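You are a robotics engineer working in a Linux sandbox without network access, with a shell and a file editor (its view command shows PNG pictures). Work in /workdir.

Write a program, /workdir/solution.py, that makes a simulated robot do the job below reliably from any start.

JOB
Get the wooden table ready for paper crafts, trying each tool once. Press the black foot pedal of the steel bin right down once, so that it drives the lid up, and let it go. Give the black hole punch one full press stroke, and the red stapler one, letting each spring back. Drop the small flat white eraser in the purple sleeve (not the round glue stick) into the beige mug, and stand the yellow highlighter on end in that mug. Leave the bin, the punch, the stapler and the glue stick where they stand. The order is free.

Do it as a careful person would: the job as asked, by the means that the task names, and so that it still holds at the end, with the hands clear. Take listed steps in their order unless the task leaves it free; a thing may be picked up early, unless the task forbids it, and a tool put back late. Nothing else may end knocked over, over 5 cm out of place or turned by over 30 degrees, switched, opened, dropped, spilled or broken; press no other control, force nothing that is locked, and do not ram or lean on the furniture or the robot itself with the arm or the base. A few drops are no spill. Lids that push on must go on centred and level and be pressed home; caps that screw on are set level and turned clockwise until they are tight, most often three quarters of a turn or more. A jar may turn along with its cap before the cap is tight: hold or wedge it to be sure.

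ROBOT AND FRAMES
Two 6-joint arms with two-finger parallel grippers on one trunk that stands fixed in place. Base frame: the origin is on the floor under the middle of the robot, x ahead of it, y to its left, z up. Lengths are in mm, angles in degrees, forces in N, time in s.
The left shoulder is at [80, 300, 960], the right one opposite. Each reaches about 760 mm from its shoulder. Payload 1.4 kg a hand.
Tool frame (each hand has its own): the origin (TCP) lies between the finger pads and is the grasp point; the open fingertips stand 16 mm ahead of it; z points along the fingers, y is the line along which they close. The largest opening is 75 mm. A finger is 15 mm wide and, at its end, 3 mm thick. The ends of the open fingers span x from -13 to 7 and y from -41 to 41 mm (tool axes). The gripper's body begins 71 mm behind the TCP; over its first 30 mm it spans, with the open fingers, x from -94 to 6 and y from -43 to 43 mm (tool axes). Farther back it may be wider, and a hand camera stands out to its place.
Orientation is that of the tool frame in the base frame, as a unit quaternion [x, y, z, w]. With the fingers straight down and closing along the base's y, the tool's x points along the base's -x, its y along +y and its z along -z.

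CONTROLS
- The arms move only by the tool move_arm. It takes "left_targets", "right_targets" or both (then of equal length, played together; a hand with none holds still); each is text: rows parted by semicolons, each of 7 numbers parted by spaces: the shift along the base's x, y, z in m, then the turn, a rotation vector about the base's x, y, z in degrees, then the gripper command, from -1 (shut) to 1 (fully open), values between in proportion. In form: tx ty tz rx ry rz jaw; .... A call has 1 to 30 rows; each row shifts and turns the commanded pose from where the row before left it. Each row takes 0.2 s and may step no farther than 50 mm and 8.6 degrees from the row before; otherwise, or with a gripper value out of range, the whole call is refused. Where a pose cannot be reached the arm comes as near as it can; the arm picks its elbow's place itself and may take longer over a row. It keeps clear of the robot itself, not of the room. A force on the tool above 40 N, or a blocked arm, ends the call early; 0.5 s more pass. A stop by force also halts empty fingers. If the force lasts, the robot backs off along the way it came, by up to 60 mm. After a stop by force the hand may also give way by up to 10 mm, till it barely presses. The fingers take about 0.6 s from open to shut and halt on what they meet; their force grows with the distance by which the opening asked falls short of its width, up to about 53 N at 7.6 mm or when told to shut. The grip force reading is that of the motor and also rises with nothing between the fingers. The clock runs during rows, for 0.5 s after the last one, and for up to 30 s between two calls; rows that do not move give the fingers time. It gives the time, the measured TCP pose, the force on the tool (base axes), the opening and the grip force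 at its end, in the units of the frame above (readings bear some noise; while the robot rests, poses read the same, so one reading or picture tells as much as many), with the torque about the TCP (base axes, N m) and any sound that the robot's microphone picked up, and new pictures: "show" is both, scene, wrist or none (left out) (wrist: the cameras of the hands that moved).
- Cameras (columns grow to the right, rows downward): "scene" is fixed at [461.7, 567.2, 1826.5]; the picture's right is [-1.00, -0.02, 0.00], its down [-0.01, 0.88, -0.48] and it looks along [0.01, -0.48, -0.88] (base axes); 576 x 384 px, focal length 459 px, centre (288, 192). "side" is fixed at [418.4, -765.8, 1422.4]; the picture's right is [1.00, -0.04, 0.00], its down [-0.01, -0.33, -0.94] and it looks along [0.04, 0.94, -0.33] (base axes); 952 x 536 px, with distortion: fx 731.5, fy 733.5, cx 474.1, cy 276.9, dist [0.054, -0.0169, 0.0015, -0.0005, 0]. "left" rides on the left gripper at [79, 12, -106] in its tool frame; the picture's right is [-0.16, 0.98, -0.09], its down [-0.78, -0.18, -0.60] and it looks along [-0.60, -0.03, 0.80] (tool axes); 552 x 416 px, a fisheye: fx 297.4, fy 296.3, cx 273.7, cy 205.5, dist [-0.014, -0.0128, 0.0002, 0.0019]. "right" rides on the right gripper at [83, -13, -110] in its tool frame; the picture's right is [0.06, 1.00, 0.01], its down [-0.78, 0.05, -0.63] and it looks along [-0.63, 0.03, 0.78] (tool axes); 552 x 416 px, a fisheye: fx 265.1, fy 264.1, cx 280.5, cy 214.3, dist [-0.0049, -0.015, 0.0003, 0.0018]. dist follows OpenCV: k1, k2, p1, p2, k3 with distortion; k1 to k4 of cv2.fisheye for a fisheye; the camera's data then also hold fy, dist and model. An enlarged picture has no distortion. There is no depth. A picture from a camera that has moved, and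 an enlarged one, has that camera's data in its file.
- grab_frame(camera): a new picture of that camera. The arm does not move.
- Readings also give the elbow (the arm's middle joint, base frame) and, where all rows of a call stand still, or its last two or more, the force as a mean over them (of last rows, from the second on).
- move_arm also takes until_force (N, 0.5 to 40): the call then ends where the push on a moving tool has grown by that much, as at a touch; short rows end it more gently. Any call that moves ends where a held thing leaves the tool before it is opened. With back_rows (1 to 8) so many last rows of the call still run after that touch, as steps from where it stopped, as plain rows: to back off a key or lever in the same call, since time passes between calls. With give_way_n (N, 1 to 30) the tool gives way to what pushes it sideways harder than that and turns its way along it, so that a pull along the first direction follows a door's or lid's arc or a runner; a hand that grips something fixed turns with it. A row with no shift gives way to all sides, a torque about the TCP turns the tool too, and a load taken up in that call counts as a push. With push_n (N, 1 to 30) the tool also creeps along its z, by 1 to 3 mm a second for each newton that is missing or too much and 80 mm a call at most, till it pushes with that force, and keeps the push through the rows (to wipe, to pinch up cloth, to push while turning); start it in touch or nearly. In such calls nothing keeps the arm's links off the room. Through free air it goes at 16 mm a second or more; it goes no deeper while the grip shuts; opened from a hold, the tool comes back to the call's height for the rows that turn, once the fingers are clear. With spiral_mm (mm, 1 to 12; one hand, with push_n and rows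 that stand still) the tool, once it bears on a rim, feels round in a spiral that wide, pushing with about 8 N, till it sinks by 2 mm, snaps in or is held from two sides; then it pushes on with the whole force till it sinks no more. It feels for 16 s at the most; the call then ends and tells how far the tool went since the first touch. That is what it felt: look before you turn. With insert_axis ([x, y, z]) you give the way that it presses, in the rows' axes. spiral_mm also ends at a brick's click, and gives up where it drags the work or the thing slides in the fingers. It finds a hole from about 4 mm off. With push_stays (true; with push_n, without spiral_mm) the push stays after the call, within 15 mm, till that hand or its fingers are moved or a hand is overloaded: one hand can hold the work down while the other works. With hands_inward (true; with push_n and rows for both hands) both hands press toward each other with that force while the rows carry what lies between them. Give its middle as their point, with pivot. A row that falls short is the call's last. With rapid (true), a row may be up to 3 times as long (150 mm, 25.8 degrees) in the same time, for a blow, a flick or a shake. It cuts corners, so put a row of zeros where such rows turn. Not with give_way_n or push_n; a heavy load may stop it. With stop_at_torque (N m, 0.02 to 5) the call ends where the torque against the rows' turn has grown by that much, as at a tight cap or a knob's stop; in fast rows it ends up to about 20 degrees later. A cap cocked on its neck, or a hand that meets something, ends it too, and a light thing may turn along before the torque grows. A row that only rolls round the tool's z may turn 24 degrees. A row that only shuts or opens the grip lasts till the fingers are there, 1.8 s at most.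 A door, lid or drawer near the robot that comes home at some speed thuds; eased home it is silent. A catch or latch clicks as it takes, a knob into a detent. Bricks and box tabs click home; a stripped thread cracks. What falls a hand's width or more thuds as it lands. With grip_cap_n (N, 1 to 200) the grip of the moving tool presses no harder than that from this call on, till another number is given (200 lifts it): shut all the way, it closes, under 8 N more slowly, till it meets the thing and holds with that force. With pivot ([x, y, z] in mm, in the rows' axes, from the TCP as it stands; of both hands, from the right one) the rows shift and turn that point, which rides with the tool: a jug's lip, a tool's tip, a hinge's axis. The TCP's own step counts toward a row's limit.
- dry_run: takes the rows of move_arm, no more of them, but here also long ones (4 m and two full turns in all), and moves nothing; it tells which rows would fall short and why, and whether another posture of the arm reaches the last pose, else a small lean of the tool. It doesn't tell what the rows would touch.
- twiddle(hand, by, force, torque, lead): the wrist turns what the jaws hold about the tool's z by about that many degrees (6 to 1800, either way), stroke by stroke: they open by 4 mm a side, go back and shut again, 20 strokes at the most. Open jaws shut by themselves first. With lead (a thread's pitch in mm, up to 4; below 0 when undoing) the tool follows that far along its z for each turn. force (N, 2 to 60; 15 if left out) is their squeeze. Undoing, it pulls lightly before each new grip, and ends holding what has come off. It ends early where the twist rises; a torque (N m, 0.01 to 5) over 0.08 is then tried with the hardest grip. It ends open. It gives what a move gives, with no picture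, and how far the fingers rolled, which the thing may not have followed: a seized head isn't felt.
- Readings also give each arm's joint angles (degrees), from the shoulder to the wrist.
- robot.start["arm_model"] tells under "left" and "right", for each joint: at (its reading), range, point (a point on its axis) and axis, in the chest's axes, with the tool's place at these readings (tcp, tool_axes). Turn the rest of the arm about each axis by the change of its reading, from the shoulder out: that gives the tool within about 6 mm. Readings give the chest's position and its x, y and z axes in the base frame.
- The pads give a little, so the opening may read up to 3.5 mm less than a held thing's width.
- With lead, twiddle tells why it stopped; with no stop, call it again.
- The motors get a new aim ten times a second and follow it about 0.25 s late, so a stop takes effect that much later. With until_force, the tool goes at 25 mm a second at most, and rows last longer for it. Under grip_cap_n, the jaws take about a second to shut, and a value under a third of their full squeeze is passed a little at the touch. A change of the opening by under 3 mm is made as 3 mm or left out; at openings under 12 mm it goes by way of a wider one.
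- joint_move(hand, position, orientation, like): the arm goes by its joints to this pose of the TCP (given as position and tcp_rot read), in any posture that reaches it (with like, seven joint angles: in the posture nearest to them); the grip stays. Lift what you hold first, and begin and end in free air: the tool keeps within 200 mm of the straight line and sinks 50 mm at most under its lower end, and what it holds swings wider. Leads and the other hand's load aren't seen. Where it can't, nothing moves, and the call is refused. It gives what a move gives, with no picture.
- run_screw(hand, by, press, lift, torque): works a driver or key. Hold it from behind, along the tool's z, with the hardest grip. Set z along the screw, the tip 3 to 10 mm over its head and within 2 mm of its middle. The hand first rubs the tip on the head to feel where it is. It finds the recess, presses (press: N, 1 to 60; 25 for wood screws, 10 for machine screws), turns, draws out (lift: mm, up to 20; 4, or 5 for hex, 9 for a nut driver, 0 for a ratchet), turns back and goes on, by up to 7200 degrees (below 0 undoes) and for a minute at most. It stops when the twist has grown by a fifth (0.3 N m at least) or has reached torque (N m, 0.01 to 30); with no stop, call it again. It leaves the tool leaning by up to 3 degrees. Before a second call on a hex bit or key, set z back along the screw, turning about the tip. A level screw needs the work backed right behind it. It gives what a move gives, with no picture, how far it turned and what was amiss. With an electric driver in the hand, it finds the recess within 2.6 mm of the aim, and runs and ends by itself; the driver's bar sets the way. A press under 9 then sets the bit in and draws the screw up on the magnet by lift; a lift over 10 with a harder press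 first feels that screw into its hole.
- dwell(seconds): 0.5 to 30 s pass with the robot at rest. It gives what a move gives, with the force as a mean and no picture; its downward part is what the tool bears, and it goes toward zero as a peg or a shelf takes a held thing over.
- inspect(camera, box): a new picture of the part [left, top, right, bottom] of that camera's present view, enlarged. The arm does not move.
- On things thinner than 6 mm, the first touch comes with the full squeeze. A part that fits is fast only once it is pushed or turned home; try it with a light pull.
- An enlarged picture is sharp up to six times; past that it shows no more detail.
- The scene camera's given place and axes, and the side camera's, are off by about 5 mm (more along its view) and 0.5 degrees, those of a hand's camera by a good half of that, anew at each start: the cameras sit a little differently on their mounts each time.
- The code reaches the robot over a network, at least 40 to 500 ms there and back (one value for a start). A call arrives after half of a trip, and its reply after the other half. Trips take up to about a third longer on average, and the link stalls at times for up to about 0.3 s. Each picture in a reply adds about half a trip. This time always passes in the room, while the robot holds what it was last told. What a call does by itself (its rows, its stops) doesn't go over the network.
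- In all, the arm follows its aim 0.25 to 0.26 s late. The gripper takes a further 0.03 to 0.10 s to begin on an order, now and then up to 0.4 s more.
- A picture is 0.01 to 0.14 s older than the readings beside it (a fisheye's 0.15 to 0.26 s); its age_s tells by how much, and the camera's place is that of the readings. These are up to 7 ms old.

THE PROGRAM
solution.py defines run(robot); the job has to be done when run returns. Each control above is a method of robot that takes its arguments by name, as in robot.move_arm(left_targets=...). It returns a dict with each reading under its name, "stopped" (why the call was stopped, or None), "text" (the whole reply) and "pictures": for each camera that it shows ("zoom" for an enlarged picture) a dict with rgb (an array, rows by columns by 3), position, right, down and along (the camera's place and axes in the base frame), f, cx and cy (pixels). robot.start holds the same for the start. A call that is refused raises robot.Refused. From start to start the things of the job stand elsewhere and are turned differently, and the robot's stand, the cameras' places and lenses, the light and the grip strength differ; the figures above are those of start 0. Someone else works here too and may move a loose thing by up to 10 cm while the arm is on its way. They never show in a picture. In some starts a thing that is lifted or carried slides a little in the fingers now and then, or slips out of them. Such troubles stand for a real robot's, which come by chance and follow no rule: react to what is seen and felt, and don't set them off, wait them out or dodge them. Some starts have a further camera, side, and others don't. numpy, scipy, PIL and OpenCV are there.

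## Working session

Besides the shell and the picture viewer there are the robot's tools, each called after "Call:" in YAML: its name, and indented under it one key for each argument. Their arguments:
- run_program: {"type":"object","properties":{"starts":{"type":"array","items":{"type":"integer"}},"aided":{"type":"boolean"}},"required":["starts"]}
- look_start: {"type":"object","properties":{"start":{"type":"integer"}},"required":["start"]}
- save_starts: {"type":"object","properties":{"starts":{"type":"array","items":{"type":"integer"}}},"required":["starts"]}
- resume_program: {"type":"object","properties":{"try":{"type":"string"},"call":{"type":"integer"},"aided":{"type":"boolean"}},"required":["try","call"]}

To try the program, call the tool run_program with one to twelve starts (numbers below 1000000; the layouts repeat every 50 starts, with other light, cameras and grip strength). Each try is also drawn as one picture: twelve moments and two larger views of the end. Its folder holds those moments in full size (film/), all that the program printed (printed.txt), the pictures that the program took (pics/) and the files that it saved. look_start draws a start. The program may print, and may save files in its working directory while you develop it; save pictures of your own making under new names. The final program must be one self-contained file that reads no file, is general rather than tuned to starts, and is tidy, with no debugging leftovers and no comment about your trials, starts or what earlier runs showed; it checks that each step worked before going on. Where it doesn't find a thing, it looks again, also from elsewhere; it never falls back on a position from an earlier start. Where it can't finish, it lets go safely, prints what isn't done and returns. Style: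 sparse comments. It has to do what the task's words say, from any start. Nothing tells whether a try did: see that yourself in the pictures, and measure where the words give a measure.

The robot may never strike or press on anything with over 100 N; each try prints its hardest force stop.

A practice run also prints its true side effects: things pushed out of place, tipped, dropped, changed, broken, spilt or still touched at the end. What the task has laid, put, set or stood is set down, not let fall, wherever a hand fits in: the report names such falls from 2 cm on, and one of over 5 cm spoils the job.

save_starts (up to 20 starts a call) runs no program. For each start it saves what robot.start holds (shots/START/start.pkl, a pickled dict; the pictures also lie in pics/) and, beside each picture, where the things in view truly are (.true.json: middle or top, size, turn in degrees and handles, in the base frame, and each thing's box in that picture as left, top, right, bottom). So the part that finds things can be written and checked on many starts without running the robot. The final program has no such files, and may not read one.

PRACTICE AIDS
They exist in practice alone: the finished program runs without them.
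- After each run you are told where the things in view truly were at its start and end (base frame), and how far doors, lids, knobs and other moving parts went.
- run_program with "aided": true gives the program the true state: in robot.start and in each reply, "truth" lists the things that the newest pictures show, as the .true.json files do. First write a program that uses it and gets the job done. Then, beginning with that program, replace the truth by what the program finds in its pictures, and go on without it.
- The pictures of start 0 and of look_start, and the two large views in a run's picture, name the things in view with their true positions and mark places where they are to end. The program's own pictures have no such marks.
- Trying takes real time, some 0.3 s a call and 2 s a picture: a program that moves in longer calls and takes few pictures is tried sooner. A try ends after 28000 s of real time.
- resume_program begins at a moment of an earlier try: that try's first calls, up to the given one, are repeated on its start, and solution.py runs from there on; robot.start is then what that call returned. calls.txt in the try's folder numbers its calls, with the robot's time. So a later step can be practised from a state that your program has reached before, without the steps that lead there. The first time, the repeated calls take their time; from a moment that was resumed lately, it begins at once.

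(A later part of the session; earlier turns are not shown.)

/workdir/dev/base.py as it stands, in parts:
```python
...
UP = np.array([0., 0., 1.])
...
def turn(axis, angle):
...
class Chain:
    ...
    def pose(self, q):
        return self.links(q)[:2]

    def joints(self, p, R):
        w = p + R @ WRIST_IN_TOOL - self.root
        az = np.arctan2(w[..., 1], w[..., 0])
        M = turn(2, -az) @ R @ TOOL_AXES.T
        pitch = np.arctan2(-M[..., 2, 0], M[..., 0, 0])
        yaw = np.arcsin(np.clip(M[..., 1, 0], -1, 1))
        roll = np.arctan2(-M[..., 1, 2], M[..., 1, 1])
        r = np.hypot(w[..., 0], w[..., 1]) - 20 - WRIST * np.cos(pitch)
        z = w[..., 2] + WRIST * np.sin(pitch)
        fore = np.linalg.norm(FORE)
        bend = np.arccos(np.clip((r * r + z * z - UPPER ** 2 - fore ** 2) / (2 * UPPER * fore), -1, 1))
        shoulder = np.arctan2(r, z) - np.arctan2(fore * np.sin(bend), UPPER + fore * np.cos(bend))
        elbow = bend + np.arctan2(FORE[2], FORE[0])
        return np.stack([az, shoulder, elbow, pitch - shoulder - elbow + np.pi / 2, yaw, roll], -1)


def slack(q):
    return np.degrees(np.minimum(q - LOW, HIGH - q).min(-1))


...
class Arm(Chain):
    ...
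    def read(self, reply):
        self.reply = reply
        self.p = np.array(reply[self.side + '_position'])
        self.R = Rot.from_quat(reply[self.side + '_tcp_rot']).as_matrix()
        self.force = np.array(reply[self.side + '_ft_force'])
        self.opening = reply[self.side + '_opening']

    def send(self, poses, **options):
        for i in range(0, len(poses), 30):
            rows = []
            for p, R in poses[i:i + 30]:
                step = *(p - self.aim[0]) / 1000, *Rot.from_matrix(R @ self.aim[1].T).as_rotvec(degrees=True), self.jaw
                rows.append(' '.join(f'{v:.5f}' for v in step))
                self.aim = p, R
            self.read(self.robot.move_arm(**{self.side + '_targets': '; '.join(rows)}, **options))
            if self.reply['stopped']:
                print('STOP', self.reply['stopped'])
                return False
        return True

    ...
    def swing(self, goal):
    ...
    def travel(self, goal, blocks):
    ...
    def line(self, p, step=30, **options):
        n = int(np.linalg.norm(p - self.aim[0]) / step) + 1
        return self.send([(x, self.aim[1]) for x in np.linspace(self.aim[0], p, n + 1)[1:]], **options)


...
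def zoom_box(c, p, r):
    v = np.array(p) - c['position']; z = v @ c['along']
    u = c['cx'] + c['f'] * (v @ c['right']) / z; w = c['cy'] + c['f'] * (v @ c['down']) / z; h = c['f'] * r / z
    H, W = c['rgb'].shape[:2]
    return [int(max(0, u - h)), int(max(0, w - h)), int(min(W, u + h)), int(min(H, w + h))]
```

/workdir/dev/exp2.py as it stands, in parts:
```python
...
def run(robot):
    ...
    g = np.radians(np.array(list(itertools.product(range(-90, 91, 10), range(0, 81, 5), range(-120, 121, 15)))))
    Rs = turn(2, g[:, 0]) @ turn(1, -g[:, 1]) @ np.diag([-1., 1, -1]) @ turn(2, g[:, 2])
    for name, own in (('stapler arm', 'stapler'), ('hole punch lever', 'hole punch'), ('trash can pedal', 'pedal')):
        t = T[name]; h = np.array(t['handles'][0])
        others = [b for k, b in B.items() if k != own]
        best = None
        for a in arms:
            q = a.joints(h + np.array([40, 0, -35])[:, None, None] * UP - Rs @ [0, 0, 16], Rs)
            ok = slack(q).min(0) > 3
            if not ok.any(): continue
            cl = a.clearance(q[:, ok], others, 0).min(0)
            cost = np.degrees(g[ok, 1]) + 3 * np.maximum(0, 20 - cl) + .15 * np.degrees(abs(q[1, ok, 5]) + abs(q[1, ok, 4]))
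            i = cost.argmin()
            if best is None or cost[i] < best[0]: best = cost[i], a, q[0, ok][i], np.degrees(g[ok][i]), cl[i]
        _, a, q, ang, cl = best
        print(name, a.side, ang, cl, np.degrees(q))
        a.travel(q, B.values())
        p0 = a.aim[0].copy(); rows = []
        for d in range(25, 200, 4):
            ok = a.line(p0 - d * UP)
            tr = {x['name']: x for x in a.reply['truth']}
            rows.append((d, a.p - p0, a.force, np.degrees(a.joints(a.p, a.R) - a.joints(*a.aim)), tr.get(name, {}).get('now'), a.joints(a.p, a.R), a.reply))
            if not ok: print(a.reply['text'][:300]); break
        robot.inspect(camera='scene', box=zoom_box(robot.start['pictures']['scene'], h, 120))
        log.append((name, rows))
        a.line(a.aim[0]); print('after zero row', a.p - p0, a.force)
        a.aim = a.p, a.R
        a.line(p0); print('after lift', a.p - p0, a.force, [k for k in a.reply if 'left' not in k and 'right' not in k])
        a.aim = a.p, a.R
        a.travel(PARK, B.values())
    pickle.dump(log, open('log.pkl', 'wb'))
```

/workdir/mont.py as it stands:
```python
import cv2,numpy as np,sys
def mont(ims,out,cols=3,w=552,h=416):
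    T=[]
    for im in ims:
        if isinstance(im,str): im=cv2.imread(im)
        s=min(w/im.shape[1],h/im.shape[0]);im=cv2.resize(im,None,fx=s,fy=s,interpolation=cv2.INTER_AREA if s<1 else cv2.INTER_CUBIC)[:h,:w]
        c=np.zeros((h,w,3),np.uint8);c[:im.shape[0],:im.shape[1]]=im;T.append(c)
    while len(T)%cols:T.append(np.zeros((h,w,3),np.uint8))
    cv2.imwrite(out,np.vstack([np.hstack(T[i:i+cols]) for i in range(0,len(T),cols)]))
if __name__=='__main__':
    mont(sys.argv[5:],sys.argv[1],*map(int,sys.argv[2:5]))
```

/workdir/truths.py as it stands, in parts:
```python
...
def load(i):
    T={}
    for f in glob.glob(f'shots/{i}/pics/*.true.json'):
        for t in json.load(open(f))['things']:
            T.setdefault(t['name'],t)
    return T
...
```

```bash
cd /workdir && python3 -c "
import sys;sys.path[:0]=['.','dev']
from base import *
import pickle,numpy as np
np.set_printoptions(precision=1,suppress=True,linewidth=170)
def jac(ch,q):
    p,R=ch.pose(q);Jm=np.zeros((6,6))
    for i in range(6):
        d=q.copy();d[i]+=1e-5;p2,R2=ch.pose(d);Jm[:,i]=np.r_[(p2-p)/1000,Rot.from_matrix(R2@R.T).as_rotvec()]/1e-5
    return Jm
X=[];Y=[]
for s,hs in((1,['right','left','right']),(2,['left']*3)):
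  for (n,rows),h in list(zip(pickle.load(open(f'runs/005_start{s}/log.pkl','rb')),hs)):
    ch=Chain([60,300 if h=='left' else -300,960])
    show=(s,n[0]) in((1,'s'),(1,'h'),(2,'s'),(2,'t'))
    if show: print(s,n)
    for i,(d,p,F,dq,now,q,rep) in enumerate(rows):
        tau=jac(ch,q).T@np.r_[F,rep[h+'_wrist_torque']]
        if not rep['stopped']: X.append(dq);Y.append(tau)
        if show and i%3==0: print(d,p,F,dq,now,tau)
X=np.radians(X);Y=np.array(Y)
print('kp',(X*Y).sum(0)/(X*X).sum(0))
"
```

```text
1 stapler arm
25 [  1.4  -1.  -28.1] [9.9 4.5 4. ] [-0.1  0.5 -0.2  0.  -0.4  0.3] -0.0 [-0.3 -1.8 -3.1 -2.6 -0.1 -0. ]
37 [  2.5   0.2 -32.9] [6.2 3.5 4.2] [ 0.   0.2 -0.9  0.1 -0.5  0.3] -0.0 [ 0.2 -2.2 -2.7 -1.9  0.1 -0. ]
49 [  7.2   2.1 -33.8] [3.8 2.6 4.5] [-0.  -0.5 -1.1 -1.2 -0.4  0.2] -0.0 [ 0.3 -2.5 -2.5 -1.5  0.   0. ]
61 [ 14.8   6.7 -36. ] [3.  1.6 3.8] [ 0.1 -0.7 -1.2 -3.7 -0.6  0.3] -0.0 [ 0.  -2.2 -2.1 -1.2 -0.  -0. ]
73 [ 17.6   8.4 -39.3] [5.1 2.9 5.2] [ 0.  -1.4 -1.  -4.8 -0.3  0.2] 0.0 [ 0.1 -3.  -3.2 -1.9  0.  -0. ]
85 [ 19.2   8.9 -42.7] [6.3 2.4 7.2] [-0.1 -1.9 -1.3 -4.9 -0.1  0.3] 0.9 [-0.5 -4.1 -4.1 -2.3 -0.2 -0. ]
97 [ 21.6  11.5 -46.3] [0.2 0.1 6.3] [ 0.  -2.3 -1.9 -5.2 -0.1  0.3] 1.3 [-0.  -3.7 -2.7 -1.1  0.   0. ]
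109 [ 24.7  13.5 -50.8] [3.5 1.6 9.2] [ 0.  -2.8 -1.7 -6.4  0.1  0.2] 2.4 [-0.2 -5.4 -4.5 -2.2 -0.1  0. ]
121 [ 27.8  14.7 -52.5] [1.8 1.6 9.3] [ 0.  -3.4 -2.1 -6.7  0.1  0.3] 2.4 [ 0.3 -5.6 -4.4 -2.   0.1  0. ]
133 [ 30.9  16.1 -55.6] [-0.2  0.9  8.2] [ 0.  -4.  -2.  -7.5 -0.1  0.2] 2.8 [ 0.6 -4.9 -3.5 -1.4  0.2  0.1]
145 [ 34.8  17.6 -59.5] [-2.1 -2.2  8.8] [ 0.  -4.3 -2.6 -8.  -0.2  0.2] 3.1 [-0.7 -5.2 -3.1 -1.  -0.2 -0. ]
157 [ 39.1  21.3 -62.7] [-1.3 -0.6 10.4] [ 0.1 -4.5 -3.1 -8.8 -0.   0.2] 3.3 [-0.  -6.2 -4.1 -1.5 -0.1 -0. ]
169 [ 42.3  23.5 -65.4] [-0.3 -0.8 10.9] [ 0.1 -5.1 -3.  -9.7  0.1  0.1] 3.8 [-0.4 -6.5 -4.4 -1.7 -0.2 -0.1]
181 [ 45.8  24.9 -68.1] [-1.  -1.1 11.9] [  0.1  -5.6  -3.2 -10.3   0.1  -0.1] 4.4 [-0.4 -7.1 -4.6 -1.8 -0.2 -0.1]
193 [ 48.7  26.6 -69.8] [-1.6 -0.7 14.4] [  0.1  -6.3  -3.6 -10.4   0.2  -0.2] 4.5 [ 0.1 -8.3 -5.3 -1.9 -0.  -0.1]
1 hole punch lever
25 [  2.8  -0.8 -26.4] [12.4 -5.8  1.6] [ 0.1  0.4  0.3 -1.6 -0.3 -0.3] -0.0 [-0.6 -0.5 -2.  -1.8 -0.6  0.1]
37 [  3.8  -1.  -28.9] [10.6 -3.8  2. ] [ 0.1  0.1 -0.5 -1.5 -0.3 -0.3] -0.0 [ 0.3 -1.  -2.1 -1.7 -0.3  0.2]
49 [  6.8  -2.  -30.7] [ 9.1 -3.5  3.1] [ 0.1  0.2 -1.5 -2.3 -0.  -0.1] -0.0 [ 0.  -1.8 -2.4 -1.6 -0.3  0.1]
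61 [  7.2  -1.8 -31.3] [ 7.3 -3.8  3. ] [ 0.1 -0.6 -1.6 -2.5  0.1  0.1] -0.0 [-0.6 -1.8 -2.3 -1.4 -0.3  0.1]
73 [  8.8  -1.8 -32.1] [ 5.8 -3.3  5.4] [ 0.  -1.1 -2.  -2.9  0.6  0.3] -0.0 [-0.6 -3.4 -3.2 -1.7 -0.3  0.2]
85 [  9.3  -2.  -32.8] [ 6.8 -4.9  5.8] [-0.1 -2.1 -1.3 -4.3  1.   0.4] 0.2 [-1.5 -3.6 -3.5 -1.8 -0.6  0.1]
97 [ 10.5  -2.5 -34.1] [-7.1  1.5  5.9] [-0.1 -2.6 -2.  -3.9  0.9  0.5] 0.0 [-0.9 -4.2 -1.9 -0.6  0.1  0.1]
109 [ 11.4  -2.1 -34.6] [-8.4  3.6  7. ] [-0.1 -3.4 -2.2 -3.9  1.2  0.6] 0.0 [ 0.3 -5.1 -2.2 -0.8  0.5  0.2]
121 [ 13.1  -2.1 -37. ] [-11.2   3.1   7.3] [-0.  -3.9 -2.2 -4.5  1.3  0.8] 1.5 [-0.8 -5.3 -2.  -0.7  0.3  0.1]
133 [ 15.3  -2.6 -37.1] [-6.6  2.3  9.5] [-0.1 -4.5 -2.3 -5.7  1.6  0.9] 1.2 [-0.2 -6.7 -3.6 -1.5  0.3  0.3]
145 [ 17.5  -3.  -38.8] [-11.8   4.2   9.8] [-0.  -4.9 -2.4 -6.5  1.6  1.1] 2.0 [-0.3 -7.  -3.1 -1.3  0.4  0.2]
157 [ 19.6  -4.4 -40.5] [-5.   1.5 10.1] [-0.1 -5.3 -2.4 -8.   1.8  1.4] 3.7 [-0.2 -7.  -4.1 -1.9  0.3  0.3]
169 [ 21.8  -5.  -41.8] [-8.8  3.  11.8] [-0.1 -5.7 -2.5 -9.1  1.9  1.5] 4.3 [-0.2 -8.4 -4.5 -2.2  0.4  0.4]
181 [ 23.8  -5.7 -43.2] [-8.7  2.9 12. ] [ -0.1  -6.1  -2.5 -10.4   1.9   1.8] 5.1 [-0.3 -8.5 -4.6 -2.3  0.4  0.4]
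193 [ 26.5  -6.3 -45.4] [-13.1   5.1  12.4] [ -0.1  -6.2  -2.9 -11.8   2.1   1.8] 5.9 [ 0.  -8.9 -4.3 -2.3  0.6  0.4]
2 stapler arm
25 [ -0.6   0.4 -26.7] [10.4 -5.4  5.1] [-0.   0.2  0.   0.1  0.2 -0.1] -0.0 [ 0.1 -2.1 -3.5 -3.   0.  -0. ]
37 [ -0.5   0.4 -32.2] [ 6.  -3.2  5.5] [-0.  -0.4 -0.3  0.4  0.1 -0.1] -0.0 [ 0.  -2.4 -2.9 -1.8  0.  -0. ]
49 [ -1.1   1.1 -35.1] [ 4.9 -2.5  9. ] [-0.  -1.4 -0.7  0.9  0.3 -0.1] 1.2 [ 0.  -4.  -3.7 -1.7  0.1  0. ]
61 [ -1.    2.3 -39.6] [ 2.4 -0.8 10. ] [ 0.1 -2.1 -1.1  1.5  0.4 -0. ] 3.1 [ 0.2 -4.4 -3.3 -0.9  0.1 -0. ]
73 [ -1.6   3.  -44.3] [ 2.  -1.  12.9] [-0.  -2.9 -1.5  2.2  0.7  0.1] 5.4 [ 0.1 -5.7 -4.2 -1.   0.  -0.1]
85 [ -2.    3.4 -48.3] [-1.2  1.2 12.9] [-0.  -3.8 -1.6  2.7  0.7  0.1] 7.0 [ 0.3 -5.6 -3.3 -0.   0.2  0. ]
97 [ -1.9   4.2 -52.4] [-1.7  0.3 16.4] [-0.  -4.3 -2.6  4.   1.   0.1] 9.0 [-0.2 -7.2 -4.4 -0.3 -0.1 -0.1]
109 [ -2.5   3.7 -53.3] [-1.3  2.  20.4] [-0.1 -5.8 -2.5  4.4  0.9  0.1] 9.0 [ 0.6 -8.9 -5.5 -0.3  0.2  0. ]
121 [ -2.2   4.1 -53.8] [-5.8  2.6 23.1] [-0.  -6.8 -3.4  5.7  1.   0. ] 9.0 [ -0.1 -10.1  -5.4   0.4   0.   -0. ]
133 [ -2.3   3.9 -54.6] [-6.7  4.3 26.3] [-0.1 -8.3 -3.5  6.4  1.   0. ] 9.0 [  0.4 -11.4  -6.    0.6   0.3   0. ]
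145 [ -2.4   4.  -59.6] [-9.5  4.4 29.9] [-0.  -9.2 -3.5  7.1  0.9  0.1] 9.0 [ -0.2 -13.1  -6.6   0.9  -0.   -0. ]
157 [ -3.1   4.7 -62.1] [-10.6   5.6  31.8] [ -0.  -10.   -4.4   9.    1.    0.1] 9.0 [  0.1 -13.8  -6.7   1.2   0.1  -0. ]
169 [ -1.8   6.7 -39.3] [0.  2.1 7.8] [  0.  -13.1  -6.9  12.3   1.6   0.1] 3.2 [ 0.9 -3.4 -2.1 -0.2  0.3  0.1]
2 trash can pedal
25 [-26.8  24.1 -31.2] [-0.2  0.1  9.5] [ 1.  -5.2  6.6  5.1 -3.8 -6.1] -0.0 [ 0.  -5.1 -3.2 -0.8  0.9  0.3]
37 [-18.2   8.4 -36.8] [ 1.9 -2.9 11.7] [ 0.8 -4.4  4.9  1.9 -5.  -5.8] 0.0 [-0.6 -6.6 -4.9 -2.   0.6  0.3]
49 [-17.9   8.8 -37.8] [ 0.2 -3.4 14.6] [ 0.6 -4.8  3.5  3.1 -4.3 -5.8] 0.0 [-1.5 -8.1 -5.7 -2.   0.6  0.4]
61 [-17.1  10.  -38.8] [-1.7  0.  17.2] [ 0.5 -5.4  2.7  3.9 -3.2 -5.7] 0.0 [-0.6 -9.5 -5.9 -1.6  1.1  0.4]
73 [-17.1  10.2 -39.8] [-3.5 -0.3 20.1] [ 0.3 -6.1  1.9  4.9 -2.4 -5.6] 0.0 [ -1.4 -11.1  -6.8  -1.7   1.2   0.4]
85 [-16.8  10.1 -40.9] [-8.1  3.7 19.1] [ 0.1 -6.8  1.1  5.8 -1.6 -5.4] 0.1 [ -1.1 -10.5  -5.3  -0.5   1.5   0.3]
97 [-14.1   9.5 -44.4] [-8.4  3.7 23.1] [-0.  -7.   0.2  6.3 -0.5 -5. ] 0.7 [ -1.3 -12.6  -6.6  -0.8   1.7   0.5]
109 [-13.7   9.  -45.7] [-9.6  4.1 24.8] [-0.2 -7.3 -1.3  7.9  0.5 -4.9] 0.8 [ -1.5 -13.5  -7.   -0.8   1.8   0.5]
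121 [-11.3   8.9 -52. ] [-9.3  2.8 25.6] [-0.4 -7.8 -1.1  7.4  1.6 -4.7] 1.2 [ -1.9 -13.9  -7.4  -1.1   1.9   0.6]
133 [ -0.1   3.4 -57. ] [-8.9  3.5 23.6] [-0.1 -7.2 -2.   4.8  2.5 -4.1] 3.0 [ -1.4 -12.9  -6.7  -1.    1.9   0.6]
145 [  0.4   3.  -65.9] [-8.7  3.4 26.8] [-0.2 -7.3 -2.7  6.   2.5 -4. ] 3.5 [ -1.5 -14.6  -7.8  -1.3   2.    0.7]
157 [  8.   -4.5 -74.4] [-8.8  3.3 24.4] [-0.1 -6.6 -3.5  3.9  2.6 -3.9] 6.5 [ -1.6 -13.7  -7.3  -1.5   1.9   0.6]
169 [  7.7  -4.2 -81. ] [-11.4   5.1  26.6] [-0.2 -7.4 -3.5  4.9  2.7 -3.8] 6.5 [ -1.7 -14.8  -7.4  -1.2   2.3   0.7]
181 [ 17.9  -7.1 -82.4] [-10.7   5.7  25.6] [ 0.1 -7.5 -3.8  2.3  3.6 -3.4] 6.5 [ -1.1 -14.5  -7.3  -1.5   2.3   0.6]
193 [ 26.5 -10.1 -83.8] [-10.9   6.5  27.9] [ 0.4 -7.7 -4.5  0.7  4.1 -3. ] 6.5 [ -0.8 -16.1  -8.3  -2.    2.6   0.8]
kp [26.2 97.3 63.9  4.2  4.2 -4.6]
```

```bash
cd /workdir && python3 - <<'E'
s=open('dev/base.py').read()
s=s.replace("""                print('STOP', self.reply['stopped'])
""","""                print('STOP', self.reply['stopped'])
                self.aim = self.p, self.R
""")
s=s.replace("""    def joints(self, p, R):""","""    def strain(self, q, force):
        tips = [p + R @ TIP for p, R in (self.pose(q[..., None, :] + d * np.eye(6)) for d in (0, 1e-4))]
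        return q + (tips[1] - tips[0]) @ force * 10 / STIFFNESS

    def joints(self, p, R):""")
s=s.replace("LOW = ","TIP = np.array([0., 0., 16.])\nSTIFFNESS = np.array([80., 80., 80., 10., 10., 10.])\nLOW = ",1)
s=s.replace("""

PARK =""","""
    def settle(self, p):
        for _ in range(4):
            e = p - self.p
            print('   settle', e)
            if np.linalg.norm(e) < 1.5: break
            self.line(self.aim[0] + e)


PARK =""")
open('dev/base.py','w').write(s)
s=open('dev/exp2.py').read()
s=s.replace("ok = slack(q).min(0) > 3","ok = (slack(q).min(0) > 3) & (slack(a.strain(q[1], -32 * UP)) > 1)")
i=s.index("        p0 = a.aim[0].copy()");j=s.index("    pickle.dump")
s=s[:i]+"""        hover, R = a.aim; rows = []
        tips = np.array([[-8, 0, 16], [7, 0, 16]]) @ R.T
        p0 = h - tips[tips[:, 2].argmin()]
        a.line(p0 + 15 * UP, 10); a.settle(p0 + 15 * UP)
        a.line(a.aim[0] - 25 * UP, 6)
        d = h - t['pivot']; d[2] = 0; d /= np.linalg.norm(d)
        down = -UP - (.1 * d if own == 'hole punch' else 0)
        for f in list(np.arange(0, 32.1, 2.)) + [24, 16, 12, 8, 4, 0]:
            qc = a.strain(a.joints(np.r_[p0[:2], a.p[2]], R), f * down)
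            ok = f == 0 and not rows or a.send(list(zip(*a.pose(np.linspace(a.joints(*a.aim), qc, 5)[1:]))))
            tr = {x['name']: x for x in a.reply['truth']}
            rows.append((f, a.p - p0, a.force, np.degrees(a.joints(a.p, a.R) - a.joints(np.r_[p0[:2], a.p[2]], R)), (tr.get(name, {}).get('now'), tr.get('trash can lid', {}).get('now'), np.subtract(tr.get(name, t)['pivot'], t['pivot'])), a.joints(a.p, a.R), a.reply))
            if not ok: break
            if f == 32:
                robot.inspect(camera='scene', box=zoom_box(robot.start['pictures']['scene'], h, 120))
                robot.inspect(camera='side', box=zoom_box(robot.start['pictures']['side'], h, 120))
                robot.grab_frame(camera=a.side)
        log.append((name, rows))
        a.swing(q)
        a.travel(PARK, B.values())
"""+s[j:]
open('dev/exp2.py','w').write(s)
E
cat dev/base.py dev/exp2.py > solution.py
```

```text
(no output)
```

Call:
run_program:
  starts: [1,2]
  aided: true

```text
start 1: the program ran to its end; ended at 124 s after 70 calls; force stops 0; side effects: cart mug was pushed out of place; picture: runs/006_start1/film.png
truly, at the start (base frame, mm): trash can pedal middle [714.0, -323.0, 949.0], turned to -0.0 degrees (shut 0.0, open 6.0); hole punch lever middle [757.0, 21.0, 967.0], turned to -0.0 degrees (shut 0.0, open 16.0); stapler arm middle [617.0, -59.0, 951.0], turned to -0.0 degrees (shut 0.0, open 9.0); eraser middle [549.0, 62.0, 916.0], turned -104.0 degrees; cart mug top [693.0, 140.0, 915.0], turned 71.0 degrees; highlighter middle [594.0, 293.0, 918.0], turned -141.0 degrees; stapler middle [616.0, -58.0, 926.0], turned -64.0 degrees; mug middle [699.0, 157.0, 960.0], turned 71.0 degrees
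truly, at the end (base frame, mm): trash can pedal middle [714.0, -323.0, 949.0], turned to -0.0 degrees (shut 0.0, open 6.0); hole punch lever middle [757.0, 21.0, 967.0], turned to -0.0 degrees (shut 0.0, open 16.0); stapler arm middle [616.0, -60.0, 951.0], turned to -0.0 degrees (shut 0.0, open 9.0); eraser middle [549.0, 62.0, 916.0], turned -104.0 degrees; cart mug top [676.0, 153.0, 915.0], turned 39.0 degrees; highlighter middle [594.0, 293.0, 918.0], turned -141.0 degrees; stapler middle [616.0, -58.0, 926.0], turned -64.0 degrees; mug middle [690.0, 165.0, 960.0], turned 39.0 degrees
truly, parts that move: trash can pedal turns from 0 (shut) to 6 (open) degrees: -0 at the start, -0 to 6.5 on the way, -0 at the end; hole punch lever turns from 0 (shut) to 16 (open) degrees: -0 at the start, -0 to 16 on the way, -0 at the end; stapler arm turns from 0 (shut) to 9 (open) degrees: -0 at the start, -0 to 9 on the way, -0 at the end; trash can lid turns from 0 (shut) to 94 (open) degrees: -0 at the start, -0 to 28.8 on the way, -0 at the end
stapler arm right [30. 45.  0.] 21.363961030679093 [26.8 48.9 35.2 51.   2.3 -2.3]
   settle [-0.1  2.   5.2]
   settle [-0.8  0.1 -7.7]
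   settle [ 0.8 -0.4 10.1]
   settle [ -0.4  -1.1 -14.1]
STOP stopped in row 4 (right hand): the arm was blocked (hand on something outside); the commanded pose is now the measured one
hole punch lever left [-20.  70.  45.] 1.5731529015055798 [-25.2  60.   33.5  16.6   4.9  43.2]
   settle [-0.2 -1.5  5.6]
   settle [-0.3  1.4 -9.7]
   settle [-1.   1.4  6.5]
   settle [-1.3 -0.7  7.5]
STOP stopped in row 4 (left hand): the arm was blocked; the commanded pose is now the measured one
trash can pedal right [  0.  50. -30.] 7.835995499393192 [ -0.3  57.   27.3  45.7   0.2 -30.2]
   settle [ 8.   6.  15.5]
   settle [ 7.5  2.4 14.9]
   settle [ 7.1  2.  13.4]
   settle [ 7.9  1.8 13.9]
STOP stopped in row 4 (right hand): the arm was blocked (hand on something outside); the commanded pose is now the measured one

start 2: the program ran to its end; ended at 120 s after 90 calls; force stops 0; side effects: none; picture: runs/006_start2/film.png
truly, at the start (base frame, mm): trash can pedal middle [552.0, -68.0, 933.0], turned to -0.0 degrees (shut 0.0, open 6.0); hole punch lever middle [646.0, 112.0, 951.0], turned to -0.0 degrees (shut 0.0, open 16.0); stapler arm middle [498.0, 34.0, 935.0], turned to -0.0 degrees (shut 0.0, open 9.0); eraser middle [437.0, 174.0, 899.0], turned 145.0 degrees; cart mug top [532.0, 236.0, 899.0], turned 24.0 degrees; highlighter middle [501.0, 410.0, 902.0], turned 166.0 degrees; mug middle [549.0, 243.0, 944.0], turned 24.0 degrees; stapler middle [497.0, 35.0, 910.0], turned -75.0 degrees; trash can middle [665.0, -166.0, 1066.0], turned -131.0 degrees; hole punch middle [654.0, 105.0, 913.0], turned -129.0 degrees
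truly, at the end (base frame, mm): trash can pedal middle [552.0, -68.0, 933.0], turned to -0.0 degrees (shut 0.0, open 6.0); hole punch lever middle [647.0, 112.0, 951.0], turned to -0.0 degrees (shut 0.0, open 16.0); stapler arm middle [498.0, 34.0, 935.0], turned to -0.0 degrees (shut 0.0, open 9.0); eraser middle [437.0, 174.0, 899.0], turned 145.0 degrees; cart mug top [532.0, 236.0, 899.0], turned 24.0 degrees; highlighter middle [501.0, 410.0, 902.0], turned 166.0 degrees; mug middle [549.0, 243.0, 944.0], turned 24.0 degrees; stapler middle [497.0, 35.0, 910.0], turned -75.0 degrees; trash can middle [665.0, -166.0, 1066.0], turned -131.0 degrees; hole punch middle [655.0, 105.0, 913.0], turned -129.0 degrees
truly, parts that move: trash can pedal turns from 0 (shut) to 6 (open) degrees: -0 at the start, -0 to 6.5 on the way, -0 at the end; hole punch lever turns from 0 (shut) to 16 (open) degrees: -0 at the start, -0 to 16 on the way, -0 at the end; stapler arm turns from 0 (shut) to 9 (open) degrees: -0 at the start, -0 to 9 on the way, -0 at the end; trash can lid turns from 0 (shut) to 94 (open) degrees: -0 at the start, -0 to 38.7 on the way, -0 at the end
stapler arm left [-30.  20.   0.] 21.66421615469244 [-27.8  44.1  37.2  78.7  -0.8   2.1]
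   settle [ 1.5 -0.5  5.2]
   settle [-0.6  0.  -5.9]
   settle [-0.   0.1  3.2]
   settle [-0.3 -0.3 -1.4]
hole punch lever left [-20.  35.  75.] 19.00644659869704 [-21.2  47.7  36.7  60.6   0.7  74. ]
   settle [-1.7 -1.8  4.5]
   settle [ 0.5 -0.8  4.3]
   settle [-0.1  0.5 -6. ]
   settle [ 0.1 -0.   2.9]
STOP stopped in row 4 (left hand): the arm was blocked (hand on something outside); the commanded pose is now the measured one
trash can pedal left [-10.  45.  75.] 6.425653389011472 [-46.9  57.   31.   53.4  25.1  47.1]
   settle [14.3 -7.   9.5]
   settle [ 4.6  3.1 -2.7]
   settle [3.7 2.8 7.6]
   settle [0.8 2.8 6.9]
STOP stopped in row 4 (left hand): the arm was blocked; the commanded pose is now the measured one
```

```bash
cd /workdir && python3 -c "
import pickle,numpy as np
np.set_printoptions(precision=1,suppress=True,linewidth=170)
for s in(1,2):
  for (n,rows) in pickle.load(open(f'runs/006_start{s}/log.pkl','rb')):
    print(s,n)
    f=lambda a:' '.join('%.0f'%v for v in a)
    print(' f ',f([r[0] for r in rows]));print(' z ',' '.join('%.1f'%r[1][2] for r in rows));print(' Fz',f([r[2][2] for r in rows]));print(' an',*[r[4][0] for r in rows]);
    if 'pedal' in n: print(' lid',*[r[4][1] for r in rows])
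    for r in rows[4:17:6]: print('  ',r[0],f(r[1]),'|',f(r[2]),'|',r[3],f(r[4][2]))
"; ls runs/006_start1/pics/*.png | tail -9 | xargs python3 mont.py view/a.png 3 500 340
```

```text
1 stapler arm
 f  0 2 4 6 8 10 12 14 16 18 20 22 24 26
 z  0.3 1.3 0.9 0.1 -2.8 -6.9 -11.8 -15.2 -19.4 -23.2 -24.5 -28.7 -31.7 0.4
 Fz 5 -2 -1 6 8 8 13 14 16 18 20 21 25 0
 an -0.0 -0.0 -0.0 0.2 1.5 3.0 5.4 6.7 8.6 9.0 9.0 9.0 9.0 -0.0
   8.0 -1 -0 -3 | 2 2 8 | [ 0.1  0.3 -0.9  1.  -0.2 -0.1] 0 0 0
   20.0 -5 -1 -24 | -3 -0 20 | [ 0.1 -0.3 -0.   1.4  0.2 -0.1] 0 0 0
1 hole punch lever
 f  0 2 4 6 8 10 12 14 16 18 20
 z  6.6 5.9 4.8 -0.4 -4.6 -9.1 -13.9 -17.3 -23.9 -27.8 6.4
 Fz 2 -1 4 3 5 11 12 15 16 19 1
 an -0.0 -0.0 0.3 2.8 5.0 7.0 9.5 11.6 14.5 16.0 -0.0
   8.0 -0 -0 -5 | -6 2 5 | [ 0.1  0.1 -0.6  0.7 -0.4  0.1] 0 0 0
   20.0 5 -1 6 | -13 7 1 | [ -0.2  -1.9   8.9 -12.9   1.1   1.1] 0 0 0
1 trash can pedal
 f  0 2 4 6 8 10 12 14 16
 z  -1.1 -5.9 -8.1 -9.6 -14.7 -37.9 -42.9 -50.1 -29.8
 Fz 4 10 12 13 15 16 22 22 2
 an 0.0 0.0 0.0 0.0 1.0 6.5 6.5 6.5 6.2
 lid -0.0 -0.0 -0.0 0.0 10.5 None None None None
   8.0 5 -11 -15 | -0 1 15 | [ -0.1  -5.5  15.4 -17.4  -3.1  -1.3] 0 0 0
2 stapler arm
 f  0 2 4 6 8 10 12 14 16 18 20 22 24 26 28 30 32 24 16 12 8 4 0
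 z  5.3 5.6 4.9 2.2 -0.5 -2.9 -7.1 -10.9 -14.8 -15.4 -16.2 -18.2 -18.7 -19.9 -24.1 -25.0 -25.6 -22.1 -15.2 -11.0 -5.2 2.4 6.1
 Fz 8 0 0 4 8 6 12 13 18 19 19 23 23 27 27 27 30 25 17 10 11 3 6
 an 0.1 -0.0 -0.0 1.3 2.5 3.4 5.6 7.3 9.0 9.0 9.0 9.0 9.0 9.0 9.0 9.0 9.0 9.0 9.0 7.2 4.8 1.1 -0.0
   8.0 0 0 -1 | 1 -0 8 | [-0.   0.6 -1.   0.8  0.3 -0. ] 0 0 0
   20.0 -2 4 -16 | -2 1 19 | [ 0.1 -0.3  0.5  0.5  0.6  0.2] 0 0 0
   32.0 -4 5 -26 | -5 2 30 | [ 0.1 -0.1 -0.1  1.6  0.6  0.2] 0 0 0
2 hole punch lever
 f  0 2 4 6 8 10 12 14 16 18 20 22 24 26 28 30
 z  6.4 6.7 5.8 1.3 -3.6 -8.4 -13.4 -18.8 -19.9 -21.0 -24.0 -25.7 -30.8 -32.2 -33.1 -0.5
 Fz 5 1 3 6 11 12 12 14 18 18 19 24 24 27 27 5
 an -0.0 -0.0 0.1 3.2 6.6 9.7 12.7 15.9 16.0 16.0 16.0 16.0 16.0 16.0 16.0 3.0
   8.0 -1 -1 -4 | 5 -2 11 | [-0.1  0.7 -1.5  1.6 -0.   0.1] 0 0 0
   20.0 -8 2 -24 | -5 1 19 | [-0.1  0.  -1.1  3.3  0.   0. ] 0 0 0
2 trash can pedal
 f  0 2 4 6 8 10 12 14 16 18 20 22 24
 z  6.4 5.0 3.4 2.6 0.5 -3.0 -16.2 -29.9 -33.6 -38.3 -41.5 -43.0 -17.4
 Fz 7 9 8 13 10 12 15 16 22 26 28 29 -0
 an 0.0 0.0 0.0 0.0 0.0 0.7 3.7 6.5 6.5 6.5 6.5 6.5 5.2
 lid -0.0 -0.0 -0.0 0.0 0.4 7.0 38.7 None None None None None None
   8.0 -2 -2 1 | -5 7 10 | [ 0.4 -1.4  1.8 -1.  -2.7 -1.2] 0 0 0
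   20.0 -3 -1 -41 | -3 0 28 | [ 0.3  1.  -3.4  4.2 -2.4 -0.9] 0 0 0
```

View /workdir/view/a.png

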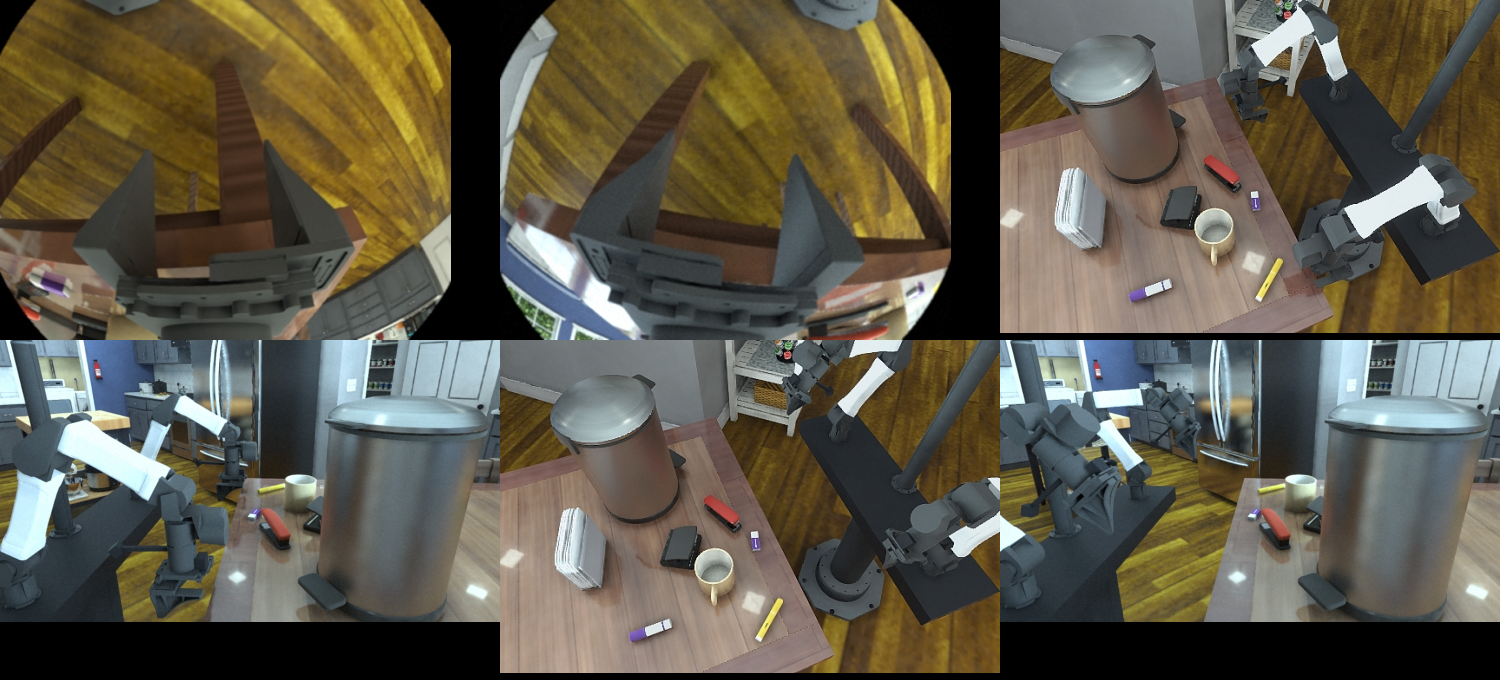

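```bash
cd /workdir && python3 -c "
import sys;sys.path[:0]=['.','dev']
from base import *
import pickle,numpy as np
np.set_printoptions(precision=1,suppress=True,linewidth=170)
for s,hs in((1,['right','left','right']),(2,['left']*3)):
  for (n,rows),h in list(zip(pickle.load(open(f'runs/006_start{s}/log.pkl','rb')),hs)):
    ch=Chain([60,300 if h=='left' else -300,960])
    k=len(rows)-2 if rows[-1][-1]['stopped'] else 16
    f,_,F,dq,_,q,rep=rows[k]
    print(s,n,rows[-1][-1]['stopped'], rows[-1][-1]['clock']-rows[-2][-1]['clock'], rows[-2][-1]['clock']-rows[-3][-1]['clock'])
    for ff in (f,f+2):
        qc=ch.strain(q-np.radians(dq),-ff*UP);p,R=ch.pose(qc);p0,R0=ch.pose(q)
        print('  ',ff,np.degrees(qc-q),np.degrees(qc),p-p0,np.linalg.norm(p-p0).round(),np.degrees(Rot.from_matrix(R@R0.T).magnitude()).round(1))
print(rows[-1][-1]['text'][-400:]);print(rows[-2][-1]['text'][:200])
"
```

```text
1 stapler arm stopped in row 4 (right hand): the arm was blocked (hand on something outside); the commanded pose is now the measured one 2.299999999999997 1.8000000000000043
   24.0 [-0.1 10.1  7.7 18.3 -0.6  0.1] [26.8 56.  63.1 53.6  1.7 -2.3] [-111.3  -58.8 -153.5] 199.0 36.2
   26.0 [-0.1 11.   8.3 20.  -0.7  0.1] [26.8 56.8 63.7 55.4  1.7 -2.3] [-122.8  -64.7 -161.7] 213.0 39.4
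1 hole punch lever stopped in row 4 (left hand): the arm was blocked; the commanded pose is now the measured one 2.3999999999999915 1.8000000000000114
   18.0 [ 0.2  9.3  7.  20.9 -2.  -3.4] [-25.7  68.6  54.9  25.1   3.7  40. ] [-100.4   43.  -212.5] 239.0 37.1
   20.0 [ 0.2 10.3  7.6 23.5 -2.2 -3.7] [-25.7  69.6  55.6  27.7   3.5  39.7] [-116.8   50.1 -230.5] 263.0 41.3
1 trash can pedal stopped in row 4 (right hand): the arm was blocked (hand on something outside); the commanded pose is now the measured one 2.299999999999997 1.7999999999999972
   14.0 [ 0.2  8.2 -3.9 26.5  5.3  2.9] [  0.1  59.5  58.4  36.4   1.1 -28.6] [ -90.8   19.7 -120.6] 152.0 31.3
   16.0 [ 0.2  9.2 -3.3 28.5  5.5  3.1] [  0.1  60.4  59.   38.4   1.3 -28.4] [-104.8   20.3 -134.5] 172.0 34.8
2 stapler arm None 1.3999999999999986 1.3999999999999986
   32.0 [-0.1 10.8  6.9  6.9 -0.4 -0.2] [-27.8  51.5  64.7  69.9  -0.6   2. ] [ -66.8   32.6 -106.1] 130.0 24.7
   34.0 [-0.1 11.5  7.3  7.4 -0.4 -0.2] [-27.8  52.1  65.2  70.4  -0.6   2. ] [ -71.9   35.3 -111.2] 137.0 26.3
2 hole punch lever stopped in row 4 (left hand): the arm was blocked (hand on something outside); the commanded pose is now the measured one 1.8999999999999915 1.4000000000000057
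   28.0 [ 0.3 11.9  8.1 19.1 -6.2 -3.8] [-22.   55.2  68.1  62.8  -4.9  69.5] [-135.7   37.1 -159.9] 213.0 39.8
   30.0 [ 0.3 12.7  8.6 20.6 -6.6 -4.1] [-22.   56.   68.6  64.4  -5.3  69.2] [-147.7   40.5 -166.4] 226.0 42.8
2 trash can pedal stopped in row 4 (left hand): the arm was blocked; the commanded pose is now the measured one 1.9000000000000057 1.5999999999999943
   22.0 [-0.2  8.   9.6 10.2 -8.6 -3.1] [-47.4  64.8  58.1  48.3  14.8  42.9] [ -83.8   52.9 -147.2] 177.0 28.2
   24.0 [-0.2  8.8 10.1 11.5 -9.6 -3.5] [-47.4  65.6  58.7  49.6  13.9  42.5] [ -93.5   59.3 -157.5] 193.0 31.0
ger_force: 41.6
right_joint angles: [0.2, -34.8, 0.0, 119.7, 55.4, 90.2, 0.1]
right_elbow: [-70.9, -300.1, 1177.0]
left joints allow a turn about the tool's z of: [70.0, -170.0]
chest position: [-0.0, 0.1, 960.0]
chest axes: [[1.0, 0.0, 0.0001], [0.0, 1.0, -0.0001], [-0.0001, 0.0001, 1.0]]
stops so far: 2
stopped in row 4 (left hand): the arm was blocked; the commanded pose is now the measured one
clock: 113.0
left_position: [535.1, -72.2, 907.6]
left_tcp_rot: [0.631, 0.685, 0.19, 0.309]
left_ft_force: [-9.1, 7.6, 29.3]
left_wrist_torque: [0.15, -0.34, 0.06]
left_opening: 0.0
left_finger_force:
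```

```bash
cd /workdir && cat > dev/exp3.py <<'E'

def run(robot):
    np.set_printoptions(precision=1, suppress=True, linewidth=170)
    a = Arm(robot, 'left')
    a.jaw = -1
    a.line(np.r_[a.p[:2], max(a.p[2], 1000)]); a.swing(PARK)
    zt = 905
    for (x, y), az, tilt, roll, mode in [((700, 330), 0, 50, 90, 0), ((780, 330), 0, 68, 90, 0), ((600, 300), 0, 25, 100, 0), ((560, 330), 70, 50, -60, 0), ((780, 330), 0, 68, 90, 1), ((780, 330), 0, 68, 90, 2), ((780, 330), 0, 68, 90, 3)]:
        R = turn(2, np.radians(az)) @ turn(1, -np.radians(tilt)) @ np.diag([-1., 1, -1]) @ turn(2, np.radians(roll))
        p0 = np.array([x, y, zt]) - R @ TIP
        q = a.joints(p0 + 50 * UP, R)
        print('==', x, y, tilt, mode, np.degrees(q))
        a.swing(q)
        a.line(p0 - 10 * UP, 10)
        hist = []
        for f in (np.r_[6, 10, 13, np.arange(14, 38, .5)] if mode == 0 else [6, 10, 14]):
            qc = a.strain(a.joints(np.r_[p0[:2], a.p[2]], R), -f * UP)
            pc, Rc = a.pose(qc)
            hist.append((f, np.degrees(qc - a.joints(a.p, a.R)), np.linalg.norm(pc - a.p).round(), np.degrees(Rot.from_matrix(Rc @ a.R.T).magnitude()).round(1), a.force, a.p - p0))
            if not a.send(list(zip(*a.pose(np.linspace(a.joints(*a.aim), qc, 4)[1:])))): break
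        print(*hist[-1])
        if mode == 1:
            for k in range(3):
                try:
                    ok = a.send([a.aim] * 20, push_n=28, insert_axis=[0, 0, -1], push_stays=True)
                    print(a.force, a.p - p0, a.reply['text'].split('clock')[0], list(a.reply)[-4:])
                    if not ok: break
                except robot.Refused as e: print(e); break
        if mode >= 2:
            qc = a.strain(a.joints(np.r_[p0[:2], a.p[2]], R), -26 * UP)
            a.send(list(zip(*a.pose(np.linspace(a.joints(*a.aim), qc, 21 if mode == 2 else 3)[1:]))), rapid=mode == 3)
            print(a.force, a.p - p0)
        if not a.reply['stopped']: a.swing(q)
        a.read(robot.dwell(seconds=1)); print('rest', a.p - p0, np.degrees(Rot.from_matrix(R @ a.R.T).magnitude()).round(1))
        a.line(a.aim[0] + [-80, 0, 80])
        print('lifted', a.p - a.aim[0], Rot.from_matrix(a.R @ a.aim[1].T).as_rotvec(degrees=True))
        a.aim = a.pose(np.radians([0, 0, 90, 50, 0, 50]))
        a.read(robot.joint_move(hand='left', position=a.aim[0].tolist(), orientation=Rot.from_matrix(a.aim[1]).as_quat().tolist()))
        print('jm', a.p - a.aim[0], Rot.from_matrix(a.R @ a.aim[1].T).as_rotvec(degrees=True))
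E
cat dev/base.py dev/exp3.py > solution.py
```

```text
(no output)
```

Call:
run_program:
  starts: [4]
  aided: true

```text
start 4: the program ran to its end; ended at 236 s after 167 calls; force stops 1, the hardest at 40 N; side effects: none; picture: runs/007_start4/film.png
truly, at the start (base frame, mm): trash can pedal middle [555.0, -235.0, 944.0], turned to -0.0 degrees (shut 0.0, open 6.0); hole punch lever middle [611.0, -107.0, 961.0], turned to -0.0 degrees (shut 0.0, open 16.0); stapler arm middle [444.0, -184.0, 947.0], turned to -0.0 degrees (shut 0.0, open 9.0); eraser middle [396.0, 43.0, 911.0], turned -131.0 degrees; cart mug top [503.0, 38.0, 910.0], turned -50.0 degrees; highlighter middle [592.0, 143.0, 913.0], turned -23.0 degrees; stapler middle [444.0, -183.0, 921.0], turned -111.0 degrees; mug middle [515.0, 24.0, 955.0], turned -50.0 degrees; trash can middle [666.0, -335.0, 1077.0], turned -132.0 degrees; hole punch middle [620.0, -102.0, 923.0], turned -62.0 degrees
truly, at the end (base frame, mm): trash can pedal middle [555.0, -235.0, 944.0], turned to -0.0 degrees (shut 0.0, open 6.0); hole punch lever middle [611.0, -107.0, 961.0], turned to -0.0 degrees (shut 0.0, open 16.0); stapler arm middle [444.0, -184.0, 947.0], turned to -0.0 degrees (shut 0.0, open 9.0); eraser middle [396.0, 43.0, 911.0], turned -131.0 degrees; cart mug top [503.0, 38.0, 910.0], turned -50.0 degrees; highlighter middle [592.0, 143.0, 913.0], turned -23.0 degrees; stapler middle [444.0, -183.0, 921.0], turned -111.0 degrees; mug middle [515.0, 24.0, 955.0], turned -50.0 degrees; trash can middle [666.0, -335.0, 1077.0], turned -132.0 degrees; glue stick middle [713.0, 51.0, 951.0], turned 150.0 degrees; hole punch middle [620.0, -102.0, 923.0],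 turned -62.0 degrees
truly, parts that move: trash can pedal turns from 0 (shut) to 6 (open) degrees: -0 at the start, -0 to -0 on the way, -0 at the end; hole punch lever turns from 0 (shut) to 16 (open) degrees: -0 at the start, -0 to -0 on the way, -0 at the end; stapler arm turns from 0 (shut) to 9 (open) degrees: -0 at the start, -0 to -0 on the way, -0 at the end
.1]
jm [ 0.  -0.   7.3] [ 0.5 -1.3 -0.2]
== 780 330 68 0 [-1.5 55.4 61.9 -5.3  1.3 89.5]
STOP stopped in row 3 (left hand): the arm was blocked (hand on something outside); the commanded pose is now the measured one
18.5 [-0.6 10.6  6.8 20.6 -0.7  0.6] 255.0 38.1 [ 2.   0.8 23.4] [-5.4  4.3 -3.5]
rest [-0.2  4.6 18.2] 5.6
lifted [ -0.9   1.2 -23.7] [ 0.3  4.3 -0.1]
jm [ 0.8 -1.5  8.3] [ 0.2 -1.4 -0.3]
== 600 300 25 0 [-5.4 35.9 65.5 53.7  2.3 95.1]
STOP stopped in row 3 (left hand): the arm was blocked (hand on something outside); the commanded pose is now the measured one
31.5 [ 0.1 12.2  7.7 19.  -8.5 -2.7] 206.0 39.9 [ 2.   0.7 31.4] [ -5.6   0.  -10.1]
rest [ 6.1  1.3 10.8] 3.7
lifted [ -9.    1.  -23.4] [-0.5  4.7  0.3]
jm [0.2 0.2 3. ] [ 0.5 -0.4  0. ]
== 560 330 50 0 [ -10.1   32.5   76.1   59.8   49.  -134.8]
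STOP stopped in row 3 (left hand): the force on the tool passed its limit at 40 N (the readings are from after the stop); the commanded pose is now the measured one
34.5 [ -1.7  14.3   7.3  13.7 -16.1 -11.3] 198.0 33.6 [-5.3  0.7 37.5] [-13.7  -5.2 -15.1]
rest [-5.9  1.8  2.1] 12.2
lifted [ 28.6  -2.8 -50.6] [-1.7  4.1 -2. ]
jm [-1.7 -0.9 -7.1] [-0.1  1.7 -0. ]
== 780 330 68 1 [-1.5 55.4 61.9 -5.3  1.3 89.5]
14 [-0.5  7.6  6.1 15.3 -0.9  1.1] 197.0 29.0 [ 6.9  0.9 10.4] [-2.8  4.1  8.4]
[-16.1   0.7  26.8] [-0.9  4.5 -7.9]  ['chest axes', 'stops so far', 'truth', 'pictures']
[-16.2   2.6  29.3] [ 1.1  4.4 -9.5]  ['chest axes', 'stops so far', 'truth', 'pictures']
[-15.7   3.   28.7] [  1.8   4.4 -10.5]  ['chest axes', 'stops so far', 'truth', 'pictures']
rest [ 8.   2.  27.2] 4.0
lifted [  2.6   0.1 -51.8] [-0.5  0.6 -0. ]
jm [ 2.4 -0.5 11.6] [ 0.1 -1.9 -0.4]
== 780 330 68 2 [-1.5 55.4 61.9 -5.3  1.3 89.5]
14 [-0.5  7.9  5.5 15.4 -0.7  1.1] 196.0 28.9 [ 1.2  0.7 11.4] [-4.   3.8  7.9]
STOP stopped in row 20 (left hand): the arm was blocked (hand on something outside); the commanded pose is now the measured one
[ 0.7 -0.1  3.3] [ 1.9  5.6 17.8]
rest [ 1.9  6.1 17. ] 6.6
lifted [ -6.7   1.5 -36.8] [ 0.5  7.1 -0.1]
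jm [ 0.  -0.3  6.4] [ 0.4 -1.3 -0.5]
== 780 330 68 3 [-1.5 55.4 61.9 -5.3  1.3 89.5]
14 [-0.5  7.8  5.2 16.5 -0.6  1.2] 197.0 29.5 [ 6.2  1.1 11.9] [-3.2  4.1  8.4]
STOP stopped in row 2 (left hand): the arm was blocked (hand on something outside); the commanded pose is now the measured one
[-21.7   0.2   3.3] [-11.    7.6  11.8]
rest [ 4.6  6.5 19.1] 7.7
lifted [  6.3  -0.1 -32.4] [ 0.1  4.7 -0.3]
jm [ 1.  -1.   6.9] [ 0.1 -1.2 -0.3]
```

```bash
cd /workdir && head -5 runs/007_start4/printed.txt
```

```text
== 700 330 50 0 [-1.6 41.4 71.1 17.5  1.2 89. ]
STOP stopped in row 3 (left hand): the arm was blocked (hand on something outside); the commanded pose is now the measured one
21.0 [-0.3  9.7  6.8 21.7 -3.4 -2.5] 229.0 38.5 [-2.9  0.7 20.7] [ -3.7   2.1 -10.3]
rest [1.7 4.3 7.6] 3.0
lifted [ -4.8  -0.3 -26.7] [-0.1  4.9  0.1]
```

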